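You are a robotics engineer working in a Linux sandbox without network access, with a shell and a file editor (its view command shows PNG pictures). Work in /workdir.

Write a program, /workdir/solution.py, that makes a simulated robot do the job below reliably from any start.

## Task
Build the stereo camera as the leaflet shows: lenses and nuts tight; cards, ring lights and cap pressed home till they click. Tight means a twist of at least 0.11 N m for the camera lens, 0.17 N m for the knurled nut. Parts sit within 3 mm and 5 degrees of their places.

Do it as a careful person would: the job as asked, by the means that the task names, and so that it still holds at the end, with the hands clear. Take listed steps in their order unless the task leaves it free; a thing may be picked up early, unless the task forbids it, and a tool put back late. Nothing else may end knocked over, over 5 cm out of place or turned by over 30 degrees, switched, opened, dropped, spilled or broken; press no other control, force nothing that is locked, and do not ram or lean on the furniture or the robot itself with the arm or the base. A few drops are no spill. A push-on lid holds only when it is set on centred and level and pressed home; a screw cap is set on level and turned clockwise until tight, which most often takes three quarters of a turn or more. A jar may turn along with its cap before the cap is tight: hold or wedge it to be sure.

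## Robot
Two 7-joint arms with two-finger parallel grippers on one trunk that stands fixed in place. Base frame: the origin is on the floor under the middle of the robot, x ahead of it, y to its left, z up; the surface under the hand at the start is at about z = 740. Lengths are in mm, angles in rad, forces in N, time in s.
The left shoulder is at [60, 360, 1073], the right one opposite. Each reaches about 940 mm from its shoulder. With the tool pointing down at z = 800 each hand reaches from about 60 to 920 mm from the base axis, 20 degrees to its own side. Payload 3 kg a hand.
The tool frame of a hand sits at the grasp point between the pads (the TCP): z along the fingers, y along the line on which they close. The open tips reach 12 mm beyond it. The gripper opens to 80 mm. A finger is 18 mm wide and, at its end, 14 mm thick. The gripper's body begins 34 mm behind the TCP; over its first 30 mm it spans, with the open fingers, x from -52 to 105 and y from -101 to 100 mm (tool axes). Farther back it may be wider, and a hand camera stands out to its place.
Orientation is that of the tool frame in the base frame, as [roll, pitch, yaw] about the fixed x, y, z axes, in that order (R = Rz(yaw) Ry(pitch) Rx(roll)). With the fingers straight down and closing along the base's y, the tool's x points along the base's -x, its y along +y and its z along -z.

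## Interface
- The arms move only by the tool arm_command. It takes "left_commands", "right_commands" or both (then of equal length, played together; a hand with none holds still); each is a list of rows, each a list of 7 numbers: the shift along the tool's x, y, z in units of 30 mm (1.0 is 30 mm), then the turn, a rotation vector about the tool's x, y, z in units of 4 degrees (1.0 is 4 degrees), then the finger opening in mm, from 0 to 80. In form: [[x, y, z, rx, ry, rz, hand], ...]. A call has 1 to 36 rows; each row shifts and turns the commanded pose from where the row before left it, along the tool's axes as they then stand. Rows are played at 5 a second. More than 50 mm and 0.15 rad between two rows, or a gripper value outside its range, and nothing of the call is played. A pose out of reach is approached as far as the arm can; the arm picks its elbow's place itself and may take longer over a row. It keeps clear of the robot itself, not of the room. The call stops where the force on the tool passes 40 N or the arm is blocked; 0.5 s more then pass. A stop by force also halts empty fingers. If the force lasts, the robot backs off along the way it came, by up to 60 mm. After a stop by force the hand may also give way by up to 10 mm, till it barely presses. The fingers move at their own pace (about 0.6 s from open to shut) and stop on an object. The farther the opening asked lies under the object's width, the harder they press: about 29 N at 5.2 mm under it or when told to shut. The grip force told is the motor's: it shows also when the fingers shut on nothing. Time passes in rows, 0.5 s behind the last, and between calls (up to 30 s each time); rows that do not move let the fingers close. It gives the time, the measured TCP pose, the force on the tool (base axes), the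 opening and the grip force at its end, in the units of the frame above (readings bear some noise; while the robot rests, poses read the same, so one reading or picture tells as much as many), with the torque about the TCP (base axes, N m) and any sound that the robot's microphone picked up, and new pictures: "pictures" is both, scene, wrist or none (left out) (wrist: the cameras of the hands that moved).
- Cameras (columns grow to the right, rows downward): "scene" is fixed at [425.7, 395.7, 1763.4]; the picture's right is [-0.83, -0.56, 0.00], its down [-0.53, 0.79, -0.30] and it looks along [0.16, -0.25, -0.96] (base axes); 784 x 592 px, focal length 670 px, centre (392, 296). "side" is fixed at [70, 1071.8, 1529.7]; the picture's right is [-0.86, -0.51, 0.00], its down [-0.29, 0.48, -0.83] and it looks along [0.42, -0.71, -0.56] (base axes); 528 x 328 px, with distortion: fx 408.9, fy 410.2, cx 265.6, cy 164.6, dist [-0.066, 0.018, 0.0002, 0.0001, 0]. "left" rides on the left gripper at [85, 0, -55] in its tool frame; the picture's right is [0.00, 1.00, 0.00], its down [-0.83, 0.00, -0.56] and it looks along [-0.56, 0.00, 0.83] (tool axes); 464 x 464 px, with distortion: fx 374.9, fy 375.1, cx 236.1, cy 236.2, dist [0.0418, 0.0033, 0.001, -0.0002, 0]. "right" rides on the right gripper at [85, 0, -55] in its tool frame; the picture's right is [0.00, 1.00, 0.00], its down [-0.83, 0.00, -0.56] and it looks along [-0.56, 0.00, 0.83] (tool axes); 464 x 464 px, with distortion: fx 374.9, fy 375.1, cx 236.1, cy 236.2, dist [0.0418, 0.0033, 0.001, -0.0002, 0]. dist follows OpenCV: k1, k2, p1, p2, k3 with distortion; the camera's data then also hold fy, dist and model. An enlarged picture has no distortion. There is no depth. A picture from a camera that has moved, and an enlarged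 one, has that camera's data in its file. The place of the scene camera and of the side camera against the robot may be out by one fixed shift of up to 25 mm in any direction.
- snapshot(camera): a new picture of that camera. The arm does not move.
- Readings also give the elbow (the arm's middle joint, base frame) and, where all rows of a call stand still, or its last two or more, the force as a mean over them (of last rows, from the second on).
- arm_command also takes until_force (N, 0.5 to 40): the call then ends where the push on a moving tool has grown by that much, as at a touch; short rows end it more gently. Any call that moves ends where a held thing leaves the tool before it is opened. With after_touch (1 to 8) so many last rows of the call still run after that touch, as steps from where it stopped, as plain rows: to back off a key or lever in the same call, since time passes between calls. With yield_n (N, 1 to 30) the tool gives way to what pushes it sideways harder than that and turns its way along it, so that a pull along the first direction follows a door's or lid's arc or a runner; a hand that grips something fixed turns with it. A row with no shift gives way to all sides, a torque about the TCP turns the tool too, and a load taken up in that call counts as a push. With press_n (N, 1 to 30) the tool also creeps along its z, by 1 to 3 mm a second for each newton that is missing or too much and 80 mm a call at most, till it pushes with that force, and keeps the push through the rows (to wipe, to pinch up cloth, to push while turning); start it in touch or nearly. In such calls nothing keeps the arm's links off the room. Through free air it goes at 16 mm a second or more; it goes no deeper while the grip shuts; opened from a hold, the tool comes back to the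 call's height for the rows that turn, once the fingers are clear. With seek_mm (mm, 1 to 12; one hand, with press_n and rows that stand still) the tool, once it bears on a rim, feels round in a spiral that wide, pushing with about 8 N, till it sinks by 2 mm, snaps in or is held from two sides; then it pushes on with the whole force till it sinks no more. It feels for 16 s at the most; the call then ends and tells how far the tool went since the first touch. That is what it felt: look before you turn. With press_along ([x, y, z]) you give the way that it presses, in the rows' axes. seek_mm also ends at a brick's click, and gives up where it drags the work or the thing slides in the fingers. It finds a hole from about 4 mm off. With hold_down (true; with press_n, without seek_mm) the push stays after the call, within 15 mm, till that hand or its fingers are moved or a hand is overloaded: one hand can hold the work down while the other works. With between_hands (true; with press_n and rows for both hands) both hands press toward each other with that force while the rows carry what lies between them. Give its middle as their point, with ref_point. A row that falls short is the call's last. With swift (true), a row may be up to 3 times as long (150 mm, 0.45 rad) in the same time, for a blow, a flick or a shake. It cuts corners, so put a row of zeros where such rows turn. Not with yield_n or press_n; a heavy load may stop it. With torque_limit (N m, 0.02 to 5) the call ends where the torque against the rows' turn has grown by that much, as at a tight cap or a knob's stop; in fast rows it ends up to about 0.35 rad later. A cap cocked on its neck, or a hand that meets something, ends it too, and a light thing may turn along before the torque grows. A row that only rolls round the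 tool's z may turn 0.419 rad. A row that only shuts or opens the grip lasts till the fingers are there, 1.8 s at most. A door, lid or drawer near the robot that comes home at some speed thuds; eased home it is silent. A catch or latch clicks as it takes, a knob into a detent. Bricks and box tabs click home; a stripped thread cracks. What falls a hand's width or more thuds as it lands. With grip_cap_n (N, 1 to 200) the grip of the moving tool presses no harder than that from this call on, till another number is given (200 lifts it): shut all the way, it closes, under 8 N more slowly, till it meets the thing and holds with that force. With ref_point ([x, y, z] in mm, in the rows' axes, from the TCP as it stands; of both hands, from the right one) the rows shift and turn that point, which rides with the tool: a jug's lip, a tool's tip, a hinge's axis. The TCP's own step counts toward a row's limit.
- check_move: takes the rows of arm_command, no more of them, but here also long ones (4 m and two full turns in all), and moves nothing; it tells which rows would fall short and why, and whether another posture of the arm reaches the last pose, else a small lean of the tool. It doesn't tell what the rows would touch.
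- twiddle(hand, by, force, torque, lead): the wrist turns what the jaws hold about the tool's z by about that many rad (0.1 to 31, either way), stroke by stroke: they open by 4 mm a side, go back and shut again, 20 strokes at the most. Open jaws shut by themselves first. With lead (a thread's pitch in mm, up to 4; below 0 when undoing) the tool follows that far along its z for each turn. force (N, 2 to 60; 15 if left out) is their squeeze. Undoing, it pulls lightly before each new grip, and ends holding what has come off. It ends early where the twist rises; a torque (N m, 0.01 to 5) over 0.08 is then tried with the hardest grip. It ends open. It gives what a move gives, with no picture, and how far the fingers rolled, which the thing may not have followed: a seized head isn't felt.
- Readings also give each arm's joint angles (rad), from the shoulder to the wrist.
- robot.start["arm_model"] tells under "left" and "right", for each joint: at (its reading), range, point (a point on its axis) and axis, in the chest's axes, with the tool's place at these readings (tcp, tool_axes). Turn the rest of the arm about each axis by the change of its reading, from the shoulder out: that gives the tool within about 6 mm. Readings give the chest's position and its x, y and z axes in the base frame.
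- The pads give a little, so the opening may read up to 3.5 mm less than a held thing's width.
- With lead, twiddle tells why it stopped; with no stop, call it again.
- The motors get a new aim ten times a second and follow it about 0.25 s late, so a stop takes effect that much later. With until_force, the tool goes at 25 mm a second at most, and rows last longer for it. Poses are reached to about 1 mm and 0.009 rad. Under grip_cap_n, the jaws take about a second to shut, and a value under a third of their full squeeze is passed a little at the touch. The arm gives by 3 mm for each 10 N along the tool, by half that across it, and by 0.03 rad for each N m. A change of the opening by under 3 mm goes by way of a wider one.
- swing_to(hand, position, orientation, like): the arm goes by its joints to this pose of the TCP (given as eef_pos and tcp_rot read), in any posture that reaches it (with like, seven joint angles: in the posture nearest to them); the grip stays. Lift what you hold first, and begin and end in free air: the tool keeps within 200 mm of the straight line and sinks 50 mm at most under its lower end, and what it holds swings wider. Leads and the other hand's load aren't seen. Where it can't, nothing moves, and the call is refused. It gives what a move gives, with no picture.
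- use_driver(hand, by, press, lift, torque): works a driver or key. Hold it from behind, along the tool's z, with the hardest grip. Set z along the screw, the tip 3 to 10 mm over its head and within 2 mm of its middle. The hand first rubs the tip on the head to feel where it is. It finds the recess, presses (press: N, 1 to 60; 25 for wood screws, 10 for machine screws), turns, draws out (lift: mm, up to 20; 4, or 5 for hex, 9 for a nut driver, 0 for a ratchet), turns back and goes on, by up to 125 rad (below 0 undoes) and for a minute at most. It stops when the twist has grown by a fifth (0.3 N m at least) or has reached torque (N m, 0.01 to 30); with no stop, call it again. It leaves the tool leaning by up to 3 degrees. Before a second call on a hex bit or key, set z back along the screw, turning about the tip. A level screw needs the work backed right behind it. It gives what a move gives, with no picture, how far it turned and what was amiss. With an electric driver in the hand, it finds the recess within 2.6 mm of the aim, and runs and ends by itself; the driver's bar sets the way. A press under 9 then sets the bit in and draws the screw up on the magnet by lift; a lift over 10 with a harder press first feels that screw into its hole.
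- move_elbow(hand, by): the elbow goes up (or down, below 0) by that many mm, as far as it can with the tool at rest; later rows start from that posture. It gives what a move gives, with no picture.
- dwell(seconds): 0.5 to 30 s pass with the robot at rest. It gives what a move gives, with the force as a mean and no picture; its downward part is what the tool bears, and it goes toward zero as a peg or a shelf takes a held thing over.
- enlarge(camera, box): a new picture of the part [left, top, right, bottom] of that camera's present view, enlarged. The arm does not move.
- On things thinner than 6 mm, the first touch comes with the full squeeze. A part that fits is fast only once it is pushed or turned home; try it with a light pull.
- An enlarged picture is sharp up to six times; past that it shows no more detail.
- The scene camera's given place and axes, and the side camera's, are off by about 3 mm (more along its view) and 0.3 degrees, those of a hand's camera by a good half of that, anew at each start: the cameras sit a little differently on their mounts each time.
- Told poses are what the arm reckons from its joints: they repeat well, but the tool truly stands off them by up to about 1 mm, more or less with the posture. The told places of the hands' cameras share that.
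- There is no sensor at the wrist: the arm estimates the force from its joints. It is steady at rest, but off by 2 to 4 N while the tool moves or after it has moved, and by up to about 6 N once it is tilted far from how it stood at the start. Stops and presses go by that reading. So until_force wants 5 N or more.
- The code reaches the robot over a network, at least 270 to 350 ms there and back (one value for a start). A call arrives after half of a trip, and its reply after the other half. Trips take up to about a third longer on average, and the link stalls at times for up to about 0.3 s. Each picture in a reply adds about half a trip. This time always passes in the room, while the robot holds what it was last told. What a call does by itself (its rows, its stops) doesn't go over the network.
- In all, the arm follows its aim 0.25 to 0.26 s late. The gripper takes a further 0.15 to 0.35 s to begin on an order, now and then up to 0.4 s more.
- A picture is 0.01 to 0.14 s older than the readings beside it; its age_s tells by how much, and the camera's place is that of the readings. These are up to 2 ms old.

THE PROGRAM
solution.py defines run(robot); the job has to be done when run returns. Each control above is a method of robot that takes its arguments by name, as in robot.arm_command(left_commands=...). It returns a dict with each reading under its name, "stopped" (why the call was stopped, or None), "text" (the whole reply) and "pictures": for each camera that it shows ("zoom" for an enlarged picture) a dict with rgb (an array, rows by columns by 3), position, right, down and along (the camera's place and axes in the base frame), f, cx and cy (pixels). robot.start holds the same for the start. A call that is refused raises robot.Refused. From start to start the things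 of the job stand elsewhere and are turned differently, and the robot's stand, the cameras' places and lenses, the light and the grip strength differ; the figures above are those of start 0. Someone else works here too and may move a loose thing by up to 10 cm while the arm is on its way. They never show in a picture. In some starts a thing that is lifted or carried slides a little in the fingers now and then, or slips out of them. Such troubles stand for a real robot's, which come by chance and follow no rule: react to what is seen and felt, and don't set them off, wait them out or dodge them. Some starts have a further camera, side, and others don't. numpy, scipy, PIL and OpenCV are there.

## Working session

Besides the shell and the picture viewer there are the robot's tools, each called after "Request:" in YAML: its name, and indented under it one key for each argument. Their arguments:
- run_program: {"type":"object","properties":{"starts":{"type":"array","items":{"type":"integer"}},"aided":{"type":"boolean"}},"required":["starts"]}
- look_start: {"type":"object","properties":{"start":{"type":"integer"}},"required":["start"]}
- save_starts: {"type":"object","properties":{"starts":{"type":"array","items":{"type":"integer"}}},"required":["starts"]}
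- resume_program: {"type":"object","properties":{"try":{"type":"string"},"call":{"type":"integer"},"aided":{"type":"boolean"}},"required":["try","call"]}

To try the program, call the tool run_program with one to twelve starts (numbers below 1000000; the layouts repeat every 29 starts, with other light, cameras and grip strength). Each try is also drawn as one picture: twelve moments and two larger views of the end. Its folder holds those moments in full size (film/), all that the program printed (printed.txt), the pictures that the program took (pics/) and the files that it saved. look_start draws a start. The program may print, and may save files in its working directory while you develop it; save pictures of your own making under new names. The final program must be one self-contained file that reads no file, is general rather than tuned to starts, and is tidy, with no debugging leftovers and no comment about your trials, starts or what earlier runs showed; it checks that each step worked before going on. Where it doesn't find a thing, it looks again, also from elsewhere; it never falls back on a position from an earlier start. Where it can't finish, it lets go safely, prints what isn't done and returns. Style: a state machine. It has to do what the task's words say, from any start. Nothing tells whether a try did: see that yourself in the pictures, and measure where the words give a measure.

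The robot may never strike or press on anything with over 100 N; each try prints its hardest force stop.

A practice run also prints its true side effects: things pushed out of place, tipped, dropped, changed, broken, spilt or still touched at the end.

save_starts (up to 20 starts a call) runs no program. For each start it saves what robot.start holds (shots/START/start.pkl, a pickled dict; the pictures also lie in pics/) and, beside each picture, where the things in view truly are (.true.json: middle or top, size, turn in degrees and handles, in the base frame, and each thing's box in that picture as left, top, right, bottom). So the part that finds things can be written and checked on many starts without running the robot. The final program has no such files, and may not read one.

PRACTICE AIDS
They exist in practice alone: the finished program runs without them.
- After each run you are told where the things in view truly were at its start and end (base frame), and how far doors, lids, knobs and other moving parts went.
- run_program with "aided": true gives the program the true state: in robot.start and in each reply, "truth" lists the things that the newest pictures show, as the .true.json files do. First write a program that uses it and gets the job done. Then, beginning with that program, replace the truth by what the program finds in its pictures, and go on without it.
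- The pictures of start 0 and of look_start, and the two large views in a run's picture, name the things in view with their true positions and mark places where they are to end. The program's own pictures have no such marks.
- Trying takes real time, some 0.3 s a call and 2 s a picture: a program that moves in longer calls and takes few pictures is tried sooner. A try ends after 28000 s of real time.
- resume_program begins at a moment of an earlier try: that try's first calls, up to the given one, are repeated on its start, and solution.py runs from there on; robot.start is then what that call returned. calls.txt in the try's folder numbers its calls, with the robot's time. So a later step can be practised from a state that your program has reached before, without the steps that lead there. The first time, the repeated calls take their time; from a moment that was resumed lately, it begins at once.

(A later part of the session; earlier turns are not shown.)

```bash
cd /workdir; grep -v "^   \. " runs/015_start0/log.txt | cut -c1-190 | sed -e 's/\.0,/,/g; s/\.0\]/]/g' | head -75
```

```text
== survey 0.0 0
   look 0 [620, 480.6, 1149.8, -0.08, 20, -0.03]
   look 1 [739.4, 299.2, 1099.8, -0.32, 0.17, 0.09]
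   look 2 [619.4, 180, 1150.7, -0.24, 20.11, 0.09]
   look 3 [620, -339.4, 1149.8, 0.29, 19.94, 0.09]
   look 4 [740.2, -159.8, 1099.1, 0.21, 0.11, -0.21]
   look 5 [620.5, -99.7, 1150.1, -0.17, 19.88, -0.09]
   found [('base', 560, 180, 89), ('hood', 774, 220, 67), ('green', 726, 409, 92), ('blue ', 725, 469, 91), ('ring ', 538, -25, 0), ('ring ', 491, -150, 0), ('proje', 831, 428, 50), ('cube',
== calibrate 18.2 0
   look 6 [559.5, 179.8, 899.8, 47.3, 0, -0.21]
   look 7 [559.5, 179.7, 899.8, 127.4, 0, -0.03]
   look 8 [560.1, 179.6, 900.1, -33.09, 0, -0.02]
   look 9 [558.6, 181.1, 900.4, -19.63, 0.11, 0.09]
   look 10 [559.1, 180.9, 900.3, 60.31, 0, -0.02]
   look 11 [559, 181, 900.3, -100.07, 0.29, 0.03]
   mounts [1.29, -0.77, 0.49, -0.03, -0.02, -0.05] [-1.1, -0.42, -2.41, 0.01, -0.14, -0.07]
== choose 45.4 0
   plan left green card step 9.7 [725.52, 409.37, 784, 2.1, 0, 0] -> [558.26, 143.13, 791, -1.33, 0, 0] cost 0.37 cpu 0.14
== approach 45.4 0
   look 12 [726.1, 409.7, 844.4, 1.92, -0.23, -0.09]
      fit approach green card 1 score 0.99 n 118 moved [-0.47, 0.01, 0] [0, 0, -1.89] at [725.05, 409.38, 745] 90.2 truth [725, 410, 769] yaw -90.0 tilt 0 foot 745.0
== grasp 49.6 0
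== carry 55.7 0
   look 13 [557.5, 143.1, 871.3, -1.29, 0, 0.09]
      fit measure_load green card 1 score 1.00 n 53 moved [-0.22, -0.18, -0.1] [-0, -0, 0.01] at [557.28, 142.98, 832.2] 88.7 truth [558, 143, 855] yaw -91.0 tilt 0 foot 831.0
      fit measure_load green card 1 score 0.99 n 55 moved [0.93, -0.23, -1.28] [-0.02, -0.95, 0.01] at [558.43, 142.93, 831.02] 88.7 truth [558, 143, 855] yaw -91.0 tilt 0 foot 831.0
      fit locate_assembly base 1 score 0.75 n 531 moved [0.25, -0.25, 0] [0, 0, -0.01] at [559.38, 180.37, 740] 88.7 truth [559, 181, 752] yaw 89.0 tilt 0 foot 740.0
      fit locate_assembly base 1 score 0.75 n 531 moved [0.09, 0, -0.17] [0, 0, -0] at [559.47, 180.37, 739.83] 88.7 truth [559, 181, 752] yaw 89.0 tilt 0 foot 740.0
== set_down 58.9 0
== press 65.5 0
== release 68.1 0
== inspect 68.1 0
   look 14 [558.3, 143.2, 850.7, -1.29, 0, 0.09]
      fit locate_assembly base 1 score 0.80 n 448 moved [0.07, 0.22, 0] [0, 0, 0.05] at [559.54, 180.59, 739.83] 88.7 truth [560, 181, 752] yaw 89.0 tilt 0 foot 740.0
      fit locate_assembly base 1 score 0.80 n 448 moved [0.04, 0, -0.07] [0, 0, 0] at [559.58, 180.59, 739.76] 88.7 truth [560, 181, 752] yaw 89.0 tilt 0 foot 740.0
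      fit inspect green card 1 score 0.89 n 94 moved [-0.01, -0.63, -0.12] [0, 0, 0] at [558.72, 142.47, 751.64] 88.7 truth [559, 143, 776] yaw -91.0 tilt 0 foot 752.0
== choose 71.2 1
   plan left blue card step 9.7 [725.26, 469.23, 784, 0.68, 0, 0] -> [560.43, 218.08, 790.76, -1.29, 0, 0] cost 0.32 cpu 0.02
== approach 71.2 1
   look 15 [726.9, 468.9, 842.5, 0.49, 0, -0.09]
      fit approach blue card 1 score 0.98 n 118 moved [-0.53, 0.33, 0] [0, 0, -0.68] at [724.73, 469.57, 745] 90.0 truth [725, 470, 769] yaw -90.0 tilt 0 foot 745.0
== grasp 74.4 1
== carry 80.4 1
   look 16 [559.8, 218.2, 871, -1.41, 0.11, -0.21]
      fit measure_load blue card 1 score 0.99 n 53 moved [-0.23, -0.15, -0.06] [-0, -0.01, -0.01] at [559.49, 217.91, 831.94] 88.6 truth [559, 218, 856] yaw -91.0 tilt 0 foot 832.0
      fit measure_load blue card 1 score 0.98 n 53 moved [0.5, -0.17, -0.56] [-0.03, -1.15, -0.01] at [560.22, 217.89, 831.44] 88.6 truth [559, 218, 856] yaw -91.0 tilt 0 foot 832.0
      fit locate_assembly base 2 score 0.74 n 532 moved [-0.43, -0.04, 0] [0, 0, -0.06] at [559.15, 180.55, 739.76] 88.6 truth [560, 181, 752] yaw 89.0 tilt 0 foot 740.0
      fit locate_assembly base 2 score 0.75 n 532 moved [-0, -0, -0] [0, 0, -0] at [559.15, 180.55, 739.76] 88.6 truth [560, 181, 752] yaw 89.0 tilt 0 foot 740.0
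== set_down 83.7 1
== press 90.3 1
== release 92.9 1
== inspect 92.9 1
   look 17 [559.8, 218.1, 850, -1.41, -0.29, 0.09]
      fit locate_assembly base 2 score 0.75 n 438 moved [0.13, -0.55, 0] [0, 0, 0.01] at [559.28, 180, 739.76] 88.7 truth [559, 180, 752] yaw 89.0 tilt 0 foot 740.0
      fit locate_assembly base 2 score 0.75 n 439 moved [0, -0, -0] [0, 0, 0] at [559.29, 180, 739.76] 88.7 truth [559, 180, 752] yaw 89.0 tilt 0 foot 740.0
      fit inspect blue card 1 score 0.84 n 102 moved [0.01, 0.36, -0.33] [0, 0, 0] at [560.17, 217.85, 751.42] 88.7 truth [560, 218, 776] yaw -91.0 tilt 1 foot 752.0
== choose 95.9 2
   plan left projector step 33.8 [831.47, 427.56, 778.38, -130.14, 10, 0] -> [559.29, 180, 790.14, -91.34, 10, 0] cost 0.96 cpu 0.02
== approach 95.9 2
   look 18 [830.8, 427.3, 846.9, -130.42, 10.31, 0.2]
      fit approach projector 1 score 0.77 n 210 moved [-0.77, 0.08, 0] [0, 0, 1.85] at [830.69, 427.64, 740] 51.7 truth [831, 428, 771] yaw -128.0 tilt 0 foot 740.0
== grasp 99.9 2
== carry 107.0 2
   look 19 [558.3, 180.3, 868.9, -91.38, 10.31, 0.09]
      fit measure_load projector 1 score 0.94 n 89 moved [-0.02, -0.29, -0.58] [-0.02, 0, 0.03] at [558.34, 180.22, 829.94] 88.6 truth [558, 181, 861] yaw -91.0 tilt 0 foot 830.0
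      fit measure_load projector 1 score 0.96 n 85 moved [-0.05, -0.95, -1.83] [0.56, -0.01, 0.03] at [558.31, 179.55, 828.69] 88.6 truth [558, 181, 861] yaw -91.0 tilt 0 foot 830.0
      fit locate_assembly base 3 score 0.68 n 388 moved [-0.08, 0.26, 0] [0, 0, 0.1] at [559.21, 180.26, 739.76] 88.8 truth [559, 180, 752] yaw 89.0 tilt 0 foot 740.0
      fit locate_assembly base 3 score 0.69 n 388 moved [0.01, 0.06, 0.26] [0, 0, -0.01] at [559.22, 180.33, 740.01] 88.8 truth [559, 180, 752] yaw 89.0 tilt 0 foot 740.0
== set_down 110.3 2
== release 117.3 2
== inspect 117.3 2
   look 20 [558.7, 180.4, 850, -91.54, 9.91, 0.02]
      fit locate_assembly base 3 score 0.86 n 492 moved [0.03, -0.25, 0] [0, 0, -0.03] at [559.25, 180.08, 740.01] 88.7 truth [559, 180, 752] yaw 89.0 tilt 0 foot 740.0
      fit locate_assembly base 3 score 0.86 n 487 moved [0, 0.04, 0.11] [0, 0, -0] at [559.26, 180.12, 740.12] 88.7 truth [559, 180, 752] yaw 89.0 tilt 0 foot 740.0
      fit inspect projector 1 score 0.77 n 171 moved [-0.22, 0.01, 0.5] [0, 0, 0] at [559.04, 180.13, 752.62] 88.7 truth [559, 181, 783] yaw -91.0 tilt 0 foot 752.0
```

```bash
cd /workdir; for s in 0 2 8 11; do echo "--- $s"; grep -E "^!!|   plan|^== survey" runs/015_start$s/log.txt | cut -c1-150 | sed -e 's/\.0,/,/g; s/\.0\]/]/g' | awk '{ if ($1=="plan") print "  ",$2,$3,$4,$5; else print }' | tr '\n' ';' | cut -c1-1500; echo; done
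```

```text
--- 0
== survey 0.0 0;   left green card step;   left blue card step;   left projector step 33.8;   left cube step 29.7;   left cube step 29.7;   right lens step 29.2;   left lens relocate 29.2;   left lens step 29.2;   left hood step 53.8;   left nut relocate 24.2;   right nut step 24.2;!! screw Setback the right arm was stopped: stopped in row 3 (right hand): the force on the tool passed its limit at 40 N (the readings are from after;== survey 584.0 8;   left nut relocate 24.2;   right nut step 24.2;!! set_down Setback the nut does not go in ;== survey 716.3 8;   right nut step 24.2;!! set_down Setback the nut does not go in ;== survey 819.1 8;   right nut step 24.2;!! set_down Setback the nut does not go in ;== survey 922.4 8;   right nut step 24.2;!! set_down Setback the nut does not go in ;== survey 1031.5 8;   right nut step 24.2;!! set_down Setback the nut does not go in ;== survey 1139.9 8;   right nut step 24.2;!! set_down Setback the nut does not go in ;== survey 1245.0 8;   right nut step 24.2;!! set_down Setback the nut does not go in ;== survey 1349.5 8;   right nut step 24.2;!! set_down Setback the nut does not go in ;== survey 1453.6 8;   right nut step 24.2;!! set_down Setback the nut does not go in ;

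--- 2
== survey 0.0 0;   left green card step;   left blue card step;   left projector step 33.8;   left cube step 29.7;   left cube step 29.7;   left lens step 29.2;   right lens step 29.2;   left hood relocate 20.0;   left hood step 53.8;   left nut step 24.2;   left nut relocate 24.2;   right nut step 24.2;!! screw Setback the right arm was stopped: stopped in row 5 (right hand): the force on the tool passed its limit at 40 N (the readings are from after;== survey 854.1 9;!! choose Setback there is no way to fetch a nut ;== survey 908.5 9;!! choose Setback there is no way to fetch a nut ;== survey 933.7 9;!! choose Setback there is no way to fetch a nut ;== survey 959.5 9;!! choose Setback there is no way to fetch a nut ;== survey 984.7 9;!! choose Setback there is no way to fetch a nut ;== survey 1009.5 9;!! choose Setback there is no way to fetch a nut ;

--- 8
== survey 0.0 0;   left green card step;   left blue card step;   left projector step 33.8;   left cube step 29.7;   right cube step 29.7;   right lens step 29.2;!! screw Setback the right arm was stopped: stopped in row 31 (right hand): the held thing left the tool; the commanded pose is now the measured one ;== survey 275.4 5;   right lens step 29.2;!! carry Setback the base is not where it was ;== survey 359.5 5;   right lens step 29.2;!! carry Setback the base is not where it was ;== survey 442.4 5;   right lens step 29.2;!! carry Setback the base is not where it was ;== survey 523.6 5;   right lens step 29.2;!! carry Setback the base is not where it was ;== survey 605.4 5;   right lens step 29.2;!! carry Setback the right arm was stopped: stopped in row 9 (right hand): the held thing left the tool; the commanded pose is now the measured one ;== survey 673.7 5;!! choose Setback there is no way to fetch a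 lens ;

--- 11
== survey 0.0 0;   left green card step;   left blue card step;!! set_down Setback the blue card has left the fingers ;== survey 100.9 1;!! choose Setback there is no way to fetch a blue card ;== survey 159.3 1;!! choose Setback there is no way to fetch a blue card ;== survey 221.2 1;!! choose Setback there is no way to fetch a blue card ;== survey 283.0 1;!! choose Setback there is no way to fetch a blue card ;== survey 343.3 1;!! choose Setback there is no way to fetch a blue card ;== survey 403.2 1;!! survey Setback the left arm fell short ;
```

```bash
cd /workdir && ls && wc -l src/* && cat build.sh
```

```text
__pycache__
build.sh
collect1.py
dev.py
exp2.py
exp3.py
exp_common.py
fake.py
leaf.py
lib0.py
lib1.py
meas.py
mont.py
pics
runs
short.sh
shots
solution.py
src
start0
t1.py
t2.py
t3.py
t4.py
t5.py
tab.py
v
viewdata.py
viewsurvey.py
  232 src/a_shapes.py
  235 src/b_vision.py
  188 src/c_survey.py
  165 src/d_arm.py
  299 src/e_plan.py
  438 src/f_build.py
   69 src/z_debug.py
 1626 total
#!/bin/bash
# build.sh [debug] [extra file]
cd /workdir
cat src/[a-y]_*.py > solution.py
if [ "$1" = debug ]; then
  echo "STATES_TO_LOG = [n for n in 'survey calibrate choose sight approach grasp carry set_down press screw release push_home inspect recover finish'.split() if hasattr(Builder, n)]" >> solution.py
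  cat src/z_debug.py >> solution.py
  [ -n "$2" ] && cat $2 >> solution.py
fi
python -m py_compile solution.py && wc -l solution.py
```

```bash
cd /workdir && cat src/d_arm.py src/e_plan.py
```

```text
# ---------------------------------------------------------------------------------------------
# The arms
# ---------------------------------------------------------------------------------------------
# A pose is [x, y, z, yaw, tilt, roll]. At zero angles the fingers point down and close along y,
# with the camera on the robot's side. A tilt above zero raises the camera.

SWIFT, STEADY, GUARDED, CREEP = (70, 16), (45, 8), (5, 4), (2, 2)    # mm and degrees a row
FULL_STRETCH = 719.0


class Setback(Exception):
    """A step did not go as planned."""


def tool_axes(poses):
    angles = np.asarray(poses)[..., [3, 5, 4]] + [0, 0, 180]
    return Rotation.from_euler('ZXY', angles, degrees=True).as_matrix()


def pose_from(position, axes, near_yaw):
    yaw, roll, tilt = Rotation.from_matrix(axes).as_euler('ZXY', degrees=True)
    return np.r_[position, near_yaw + wrap(yaw - near_yaw), wrap(tilt - 180), roll]


def at_height(pose, z):
    return np.r_[pose[:2], z, pose[3:]]


def turned_about(pose, centre, degrees):
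    """The pose after a turn about the vertical through `centre`."""
    place = centre[:2] + turn(Z, degrees)[:2, :2] @ (pose[:2] - centre[:2])
    return np.r_[place, pose[2], pose[3] + degrees, pose[4:]]


class Arm:
    """One arm: collects rows, plays them, and keeps track of its pose and of what it holds."""

    def __init__(self, robot, side):
        self.robot, self.side, self.reply = robot, side, robot.start
        self.sign = 1 if side == 'left' else -1
        self.shoulder = np.array(robot.start['chest position']) + [60, 360 * self.sign, 0]
        self.twist_range = (-164 - 45 * self.sign, 164 - 45 * self.sign)
        self.rows, self.opening, self.sounds = [], 80.0, ''
        self.mount, self.load = None, None
        yaw = self.bearing(self.reading('eef_pos')) - np.degrees(self.reading('joint angles')[6])
        self.pose = np.array([0, 0, 0, yaw, 0, 0])
        self.pose = self.measured

    def reading(self, name):
        return np.array(self.reply[f'{self.side}_{name}'], float)

    @property
    def measured(self):
        axes = Rotation.from_euler('xyz', self.reading('tcp_rot')).as_matrix()
        return pose_from(self.reading('eef_pos'), axes, self.pose[3])

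    @property
    def held(self):
        """The load as a thing in the room."""
        pose = self.measured
        axes = tool_axes(pose)
        return self.load.placed(pose[:3] + axes @ self.load.position, axes @ self.load.axes)

    def note_load(self, thing, pose):
        axes = tool_axes(pose)
        self.load = thing.placed((thing.position - pose[:3]) @ axes, axes.T @ thing.axes)

    def pose_for(self, target, near):
        """The pose, close to `near`, that has the load upright at a target."""
        axes = tool_axes(near)
        axes = Rotation.from_rotvec(np.cross(axes @ self.load.axes[:, 2], Z)).as_matrix() @ axes
        if target.kind in SYMMETRY:
            yaw = self.load.placed(target.position, axes @ self.load.axes).yaw
            axes = turn(Z, wrap(target.yaw - yaw, min(SYMMETRY[target.kind], 180))) @ axes
        return pose_from(target.position - axes @ self.load.position, axes, near[3])

    def bearing(self, points):
        off = points[..., :2] - self.shoulder[:2]
        return np.degrees(np.arctan2(off[..., 1], off[..., 0]))

    def posture(self, poses):
        """For each pose, how far the arm is stretched and how far its wrist is twisted."""
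        own = np.einsum('ni,nij->nj', poses[:, :3] - self.shoulder, tool_axes(poses))
        stretch = np.hypot(own[:, 2] - 207, np.hypot(own[:, 0], own[:, 1]) - 88)
        rough = poses[:, 3] - self.bearing(poses)
        return stretch, rough + wrap(np.degrees(np.arctan2(-own[:, 1], -own[:, 0])) - rough)

    def drawn_in(self, poses):
        """The poses, those out of reach moved toward the shoulder."""
        poses = np.array(poses, float)
        for _ in range(4):
            excess = np.maximum(self.posture(poses)[0] - (FULL_STRETCH - 4), 0)
            poses[:, :2] -= unit(poses[:, :2] - self.shoulder[:2]) * excess[:, None]
        return poses

    def to(self, goal, pace=STEADY):
        """Adds the rows that lead to a pose."""
        change = goal - self.pose
        count = max(np.linalg.norm(change[:3]) / pace[0], np.linalg.norm(change[3:]) / pace[1], 1)
        for pose in np.linspace(self.pose, goal, int(np.ceil(count - 1e-6)) + 1)[1:]:
            axes = tool_axes(self.pose)
            rotation = Rotation.from_matrix(axes.T @ tool_axes(pose)).as_rotvec(degrees=True)
            self.rows.append([*((pose - self.pose)[:3] @ axes / 30).tolist(),
                              *(rotation / 4).tolist(), self.opening])
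            self.pose = pose
        return self

    def to_height(self, z, pace=STEADY):
        return self.to(at_height(self.pose, z), pace)

    def to_over(self, goal, height):
        """Moves level till it is over a pose, then down to `height` above it."""
        self.to(at_height(goal, self.pose[2]))
        self.to_height(min(self.pose[2], goal[2] + height), (25, 2)).play()

    def wait(self, count=1):
        self.rows += [[0.0] * 6 + [self.opening]] * count
        return self

    def grip(self, opening):
        self.opening = float(np.clip(opening, 0, 80))
        return self.wait()

    def play(self, **options):
        """Plays the rows collected. Only a move that feels its way may stop early."""
        rows, self.rows = self.rows, []
        if 'press_n' in options:
            options['press_along'] = (-Z @ tool_axes(self.measured)).tolist()
        for first in range(0, len(rows), 36):
            self.reply = self.robot.arm_command(
                **{f'{self.side}_commands': rows[first:first + 36]}, **options)
            self.sounds += ' '.join(line for line in self.reply['text'].splitlines() if 'heard' in line)
            if self.reply['stopped']:
                break
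        feels = 'until_force' in options or 'press_n' in options
        stopped, measured = self.reply['stopped'], self.measured
        if stopped:
            self.pose = measured
        elif 'press_n' in options:
            self.pose[2] = measured[2] - 0.3 * options['press_n']
        elif not feels:
            slack = np.array([0.8, 0.8, 0.8, 0.5, 0.5, 0.5])
            self.pose = measured + np.clip(self.pose - measured, -slack, slack)
        if stopped and not feels:
            raise Setback(f'the {self.side} arm was stopped: {stopped}')
        return bool(stopped)

    def reaches(self, poses):
        """Asks the robot whether the arm could go through these poses from where it stands."""
        start = self.pose
        for pose in poses:
            self.to(pose, (200, 30))
        rows, self.rows, self.pose = self.rows[:36], [], start
        reply = self.robot.check_move(**{f'{self.side}_commands': rows})
        return 'would fall short' not in reply['text']

    def look(self):
        """A new picture of the hand's camera."""
        width = self.robot.start['pictures'][self.side]['rgb'].shape[1]
        picture = self.robot.enlarge(camera=self.side, box=[0, 0, width, width])['pictures']['zoom']
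        pose = self.measured
        hand = Thing('hand', pose[:3], tool_axes(pose), fingers(float(self.reading('grip_width')), 1))
        return View(picture, hand, np.zeros(6) if self.mount is None else self.mount)


# ---------------------------------------------------------------------------------------------
# Planning
# ---------------------------------------------------------------------------------------------

@dataclass(frozen=True)
class Grip:
    """A way to hold a part."""
    width: float                # between the pads
    tips: float                 # height of the fingertips above its foot
    period: float = 15          # the hand may be turned by any multiple of this
    across: float = 0           # yaw of the hand against the part
    tilts: tuple = (0, 10, -10, 18, -18, 26, -26, 33, -33)

    def pose(self, thing, yaw, tilt):
        drop = 12 * np.cos(np.radians(tilt)) + 9 * abs(np.sin(np.radians(tilt)))
        return np.array([*thing.position[:2], thing.position[2] + self.tips + drop, yaw, tilt, 0])

    @property
    def wide(self):
        return min(self.width + 13, 80)

    @property
    def loose(self):
        return min(self.width + 8, 80)


@dataclass(frozen=True)
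class Seating:
    """How a kind of part goes into the camera."""
    height: float               # of its foot above the table once it is home
    depth: float                # how far above that it may first bear on a rim
    entered: float = 2.5        # within this of home, it has passed that rim
    host: str = 'base'          # what it sits in
    clicks: bool = False


@dataclass(frozen=True)
class Thread:
    """How a part is screwed on."""
    travel: float
    degrees: float
    stroke: float               # degrees for each new grip
    tilt: float
    squeeze: float              # the pads slip at this grip before the base turns along
    torque: float               # N m that count as tight


# The first grip seats a part. A second one, by a round top, only moves it about the table.
GRIPS = {
    'base': [Grip(74.8, 4, 180, tilts=(0, 10, -10, 18))],
    'green card': [Grip(9.7, 27, 180, across=90)],
    'blue card': [Grip(9.7, 27, 180, across=90)],
    'projector': [Grip(33.8, 25, 180), Grip(17.8, 47.5)],
    'cube': [Grip(29.7, 13, 90), Grip(28.0, 32)],
    'lens': [Grip(29.2, 18)],
    'hood': [Grip(53.8, 53, 180, tilts=(0, 10, 18)), Grip(20.0, 78.8)],
    'nut': [Grip(24.2, 2.5, 10)],
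    'filter': [Grip(33.1, 6.5)],
    'ring light': [Grip(53.4, 3.5)],
    'cap': [Grip(29.0, 3)],
}
SEATINGS = {
    'green card': Seating(12, 10, 7.8, clicks=True),
    'blue card': Seating(12, 10, 7.8, clicks=True),
    'projector': Seating(12, 10),
    'cube': Seating(12, 10),
    'lens': Seating(45, 3, 1.5, 'cube'),
    'hood': Seating(12, 13),
    'nut': Seating(17, 2, 1.2),
    'filter': Seating(90, 6, 2.5, 'hood'),
    'ring light': Seating(90, 6, 4, 'hood', clicks=True),
    'cap': Seating(90, 6, 4, 'hood', clicks=True),
}
THREADS = {'lens': Thread(2.2, 1100, 250, 0, 24, 0.13), 'nut': Thread(6.0, 2180, 76, -26, 29, 0.19)}

# The leaflet's steps: each part, and its place along the base.
STEPS = [('green card', -37.5), ('blue card', 37.5), ('projector', 0), ('cube', -75), ('cube', 75),
         ('lens', -75), ('lens', 75), ('hood', 0), ('nut', -141), ('nut', 141), ('filter', -75),
         ('filter', 75), ('ring light', -75), ('ring light', 75), ('cap', 0)]


def skin(solids, step):
    """Points spread over the faces of some blocks."""
    points = []
    for solid in solids:
        grid = np.array(list(product(*(np.linspace(-1, 1, int(2 * h / step) + 2) for h in solid.half))))
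        points.append(solid.centre + grid[np.abs(grid).max(1) == 1] * solid.half)
    return np.vstack(points)


BODY_POINTS = skin(HAND_BODY, 20.0)


@lru_cache(None)
def finger_points(opening):
    return skin(fingers(opening), 9.0)


class Ground:
    """A map of how high things stand on the table."""
    PITCH, CORNER, SHAPE = 2.0, np.array([200.0, -800.0]), (550, 900)

    def __init__(self, things):
        self.heights = np.full(self.SHAPE, TABLE, np.float32)
        hulls = [thing.to_room(solid.corners()) for thing in things for solid in thing.solids]
        for hull in sorted(hulls, key=lambda points: points[:, 2].max()):
            cells = np.rint((hull[:, :2] - self.CORNER) / self.PITCH).astype(np.int32)
            cv2.fillConvexPoly(self.heights, cv2.convexHull(cells[:, ::-1].copy()), hull[:, 2].max())
        self.widened = {}

    def cells(self, points):
        index = np.rint((points[..., :2] - self.CORNER) / self.PITCH).astype(int)
        return index[..., 0].clip(0, self.SHAPE[0] - 1), index[..., 1].clip(0, self.SHAPE[1] - 1)

    def headroom(self, poses, points, pad):
        """For each pose, how far these points of the tool are above all that is within `pad`."""
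        if pad not in self.widened:
            size = 2 * round(pad / self.PITCH) + 1
            disc = cv2.getStructuringElement(cv2.MORPH_ELLIPSE, (size, size))
            self.widened[pad] = cv2.dilate(self.heights, disc)
        points = poses[:, None, :3] + points @ tool_axes(poses).transpose(0, 2, 1)
        return (points[..., 2] - self.widened[pad][self.cells(points)]).min(1)

    def elbow_room(self, tabletop):
        """For each cell, how far it is from any thing and from the table's edge."""
        outline = cv2.convexHull(np.column_stack(self.cells(GRID[tabletop])[::-1]).astype(np.int32))
        free = cv2.fillConvexPoly(np.zeros(self.SHAPE, np.uint8), outline, 1)
        free[self.heights > TABLE + 1] = 0
        return cv2.distanceTransform(free, cv2.DIST_L2, 5) * self.PITCH


def nominal_seat(base, step):
    kind, along = step
    return Thing(kind, base.to_room([along, 0, SEATINGS[kind].height]), base.axes)


@dataclass(eq=False)
class Move:
    """One arm takes a part to a target: a seat in the camera, or a free place on the table."""
    arm: Arm
    grip: Grip
    part: Thing
    pick: np.ndarray
    target: Thing
    place: np.ndarray
    cost: float
    is_step: bool


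def cheapest(moves):
    return min(filter(None, moves), key=lambda move: move.cost, default=None)


class Planner:
    """Finds the next move toward getting a part into its seat."""

    def __init__(self, arms, loose, others, tabletop, failed):
        self.arms, self.loose, self.others = arms, loose, others
        self.tabletop, self.failed = tabletop, failed
        self.holds = lru_cache(None)(self._holds)

    def _holds(self, arm, grip, thing, ground, purpose):
        """The best poses to 'pick', 'put' or 'seat' a thing, with their costs.

        There is one for each way the thing can lie in the hand: tilt and yaw against the thing.
        """
        thread = THREADS.get(thing.kind) if purpose == 'seat' else None
        stroke = thread.stroke if thread else 0
        yaws = thing.yaw + grip.across + stroke / 2 + np.arange(-720, 720, grip.period)
        yaws = yaws[np.abs(yaws - arm.bearing(thing.position) - np.mean(arm.twist_range)) < 185]
        poses = np.array([grip.pose(thing, yaw, tilt) for yaw in yaws
                          for tilt in ([thread.tilt] if thread else grip.tilts)])
        opening = grip.wide if purpose == 'pick' else grip.loose
        costs = np.max([self.strain(arm, poses - back * np.eye(6)[3], opening, ground, purpose)
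                        for back in np.linspace(0, stroke, 1 + int(stroke / 15))], axis=0)
        best, symmetry = {}, min(SYMMETRY.get(thing.kind, 1), 180)
        for cost, pose in zip(costs, poses):
            lie = (pose[4], round(pose[3] - thing.yaw) % symmetry)
            if cost < best.get(lie, (np.inf,))[0]:
                best[lie] = (cost, pose)
        return best

    def seat_cost(self, seat, ground):
        return min((cost for arm in self.arms for cost, _ in
                    self.holds(arm, GRIPS[seat.kind][0], seat, ground, 'seat').values()), default=np.inf)

    def strain(self, arm, poses, opening, ground, purpose):
        """How awkward each pose is; infinite where it is out of reach or would touch something."""
        stretch, twist = arm.posture(poses)
        stretch = np.maximum(stretch, arm.posture(poses + 90 * np.eye(6)[2])[0])
        twist = np.abs(twist - np.mean(arm.twist_range))
        costs = (0.003 * poses[:, 4] ** 2 + twist / 300
                 + 0.05 * np.maximum(stretch - 675, 0) + 0.1 * np.maximum(twist - 135, 0))
        for failed_arm, pose in self.failed:
            costs += 6 * (failed_arm is arm) * (np.abs(poses - pose).max(1) < 25)
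        costs[(stretch > FULL_STRETCH - (12 if purpose == 'seat' else 6)) | (twist > 152)] = np.inf
        open_ = np.isfinite(costs)
        if open_.any():
            tips, poses = finger_points(opening), poses[open_]
            clear = ((ground.headroom(poses, tips, 2) > -0.5)
                     & (ground.headroom(poses, BODY_POINTS, 6) > 4))
            costs[open_] += (np.where(clear, 0, np.inf) + 2 * (ground.headroom(poses, tips, 8) < -0.5)
                             + 2 * (ground.headroom(poses, BODY_POINTS, 18) < 8))
        return costs

    def transfer(self, part, target, ground, is_step):
        """The best way for one arm to take a part to a target, if there is one."""
        moves, grips = [], GRIPS[part.kind]
        for arm, grip in product(self.arms, grips[:1] if is_step else grips):
            picks = self.holds(arm, grip, part, ground, 'pick')
            places = self.holds(arm, grip, target, ground, 'seat' if is_step else 'put') if picks else {}
            for lie in picks.keys() & places.keys():
                (pick_cost, pick), (place_cost, place) = picks[lie], places[lie]
                cost = pick_cost + place_cost + 5 * (grip is not grips[0])
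                moves.append(Move(arm, grip, part, pick, target, place, cost, is_step))
        return cheapest(moves)

    def free_places(self, thing, ground, toward):
        """Places on the table with room for a thing, the handiest first."""
        room, places = ground.elbow_room(self.tabletop), []
        spots = GRID[::6, ::6][self.tabletop[::6, ::6]]
        period = min(SYMMETRY.get(thing.kind, 1), 180)
        for yaw in thing.yaw + np.arange(0, period, 30):
            outline = standing(thing.kind, 0, 0, yaw).outline(12.0)[:, :2]
            margin = room[ground.cells(spots[:, None] + outline)].min(1)
            costs = (np.linalg.norm(spots - toward, axis=1) - 4 * np.minimum(margin, 60)
                     + 0.2 * abs(wrap(yaw - thing.yaw, period)))
            places += [(cost, *spot, yaw) for cost, spot in zip(costs[margin > 22], spots[margin > 22])]
        return [standing(thing.kind, *place[1:]) for place in sorted(places)[:250]]

    def relocation(self, thing, rest, toward, follow_up):
        """A move of a thing to a free place, from where `follow_up` gives a finite further cost."""
        ground, moves = Ground(rest), []
        for place in self.free_places(thing, ground, toward):
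            move = self.transfer(thing, place, ground, False)
            further = follow_up(place, ground) if move else np.inf
            if np.isfinite(further):
                move.cost += further + 8
                moves.append(move)
                if len(moves) == 6:
                    break
        return cheapest(moves)

    def fetch(self, seat, things):
        """A move that seats a part of the right kind, or hands it to a place from where it can be."""
        def onward(place, ground):
            move = self.transfer(place, seat, ground, True)
            return move.cost if move else np.inf

        parts = [thing for thing in things if thing.kind == seat.kind and thing not in self.others]
        rests = [[thing for thing in things if thing is not part] for part in parts]
        grounds = [Ground(rest) for rest in rests]
        move = cheapest(self.transfer(part, seat, ground, True) for part, ground in zip(parts, grounds))
        if move and move.cost < 15:
            return move
        middle = np.array([560.0, seat.position[1] / 2])
        return cheapest([move] + [
            self.relocation(part, rest, middle, onward) for part, rest, ground in zip(parts, rests, grounds)
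            if np.isfinite(self.seat_cost(seat, ground))])

    def clearing(self, seat):
        """A move that takes a loose thing out of the way of a step."""
        things = self.loose + self.others
        spots = np.array([seat.middle] + [t.middle for t in self.loose if t.kind == seat.kind])
        for blocker in sorted(self.loose, key=lambda thing: -thing.bounds.half[2]):
            rest = [thing for thing in things if thing is not blocker]
            if blocker.distance(spots).min() > 150 or 'card' in blocker.kind or not self.fetch(seat, rest):
                continue

            def onward(place, _):
                if place.distance(seat.middle[None])[0] < 130:
                    return np.inf
                move = self.fetch(seat, rest + [place])
                return move.cost if move else np.inf

            move = self.relocation(blocker, rest, blocker.position[:2], onward)
            if move:
                return move
        return None

    def base_cost(self, base):
        """How awkward the most demanding steps are with the base standing so."""
        fixed = [thing for thing in self.others if thing.kind in ('holder', 'leaflet')]
        bare, hooded = Ground(fixed), Ground(fixed + [nominal_seat(base, ('hood', 0))])
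        return sum(self.seat_cost(nominal_seat(base, step), hooded if step[0] == 'nut' else bare)
                   for step in STEPS if step[0] in ('lens', 'hood', 'nut'))

    def base_move(self, base):
        """A move of the base to where the arms can do every step."""
        rest = [thing for thing in self.loose + self.others if thing is not base]
        return self.relocation(base, rest, np.array([620.0, base.position[1] / 2]),
                               lambda place, _: self.base_cost(place))

    def next_move(self, base, seat, is_empty):
        if is_empty and not np.isfinite(self.base_cost(base)):
            return self.base_move(base)
        return self.fetch(seat, self.loose + self.others) or self.clearing(seat)
```

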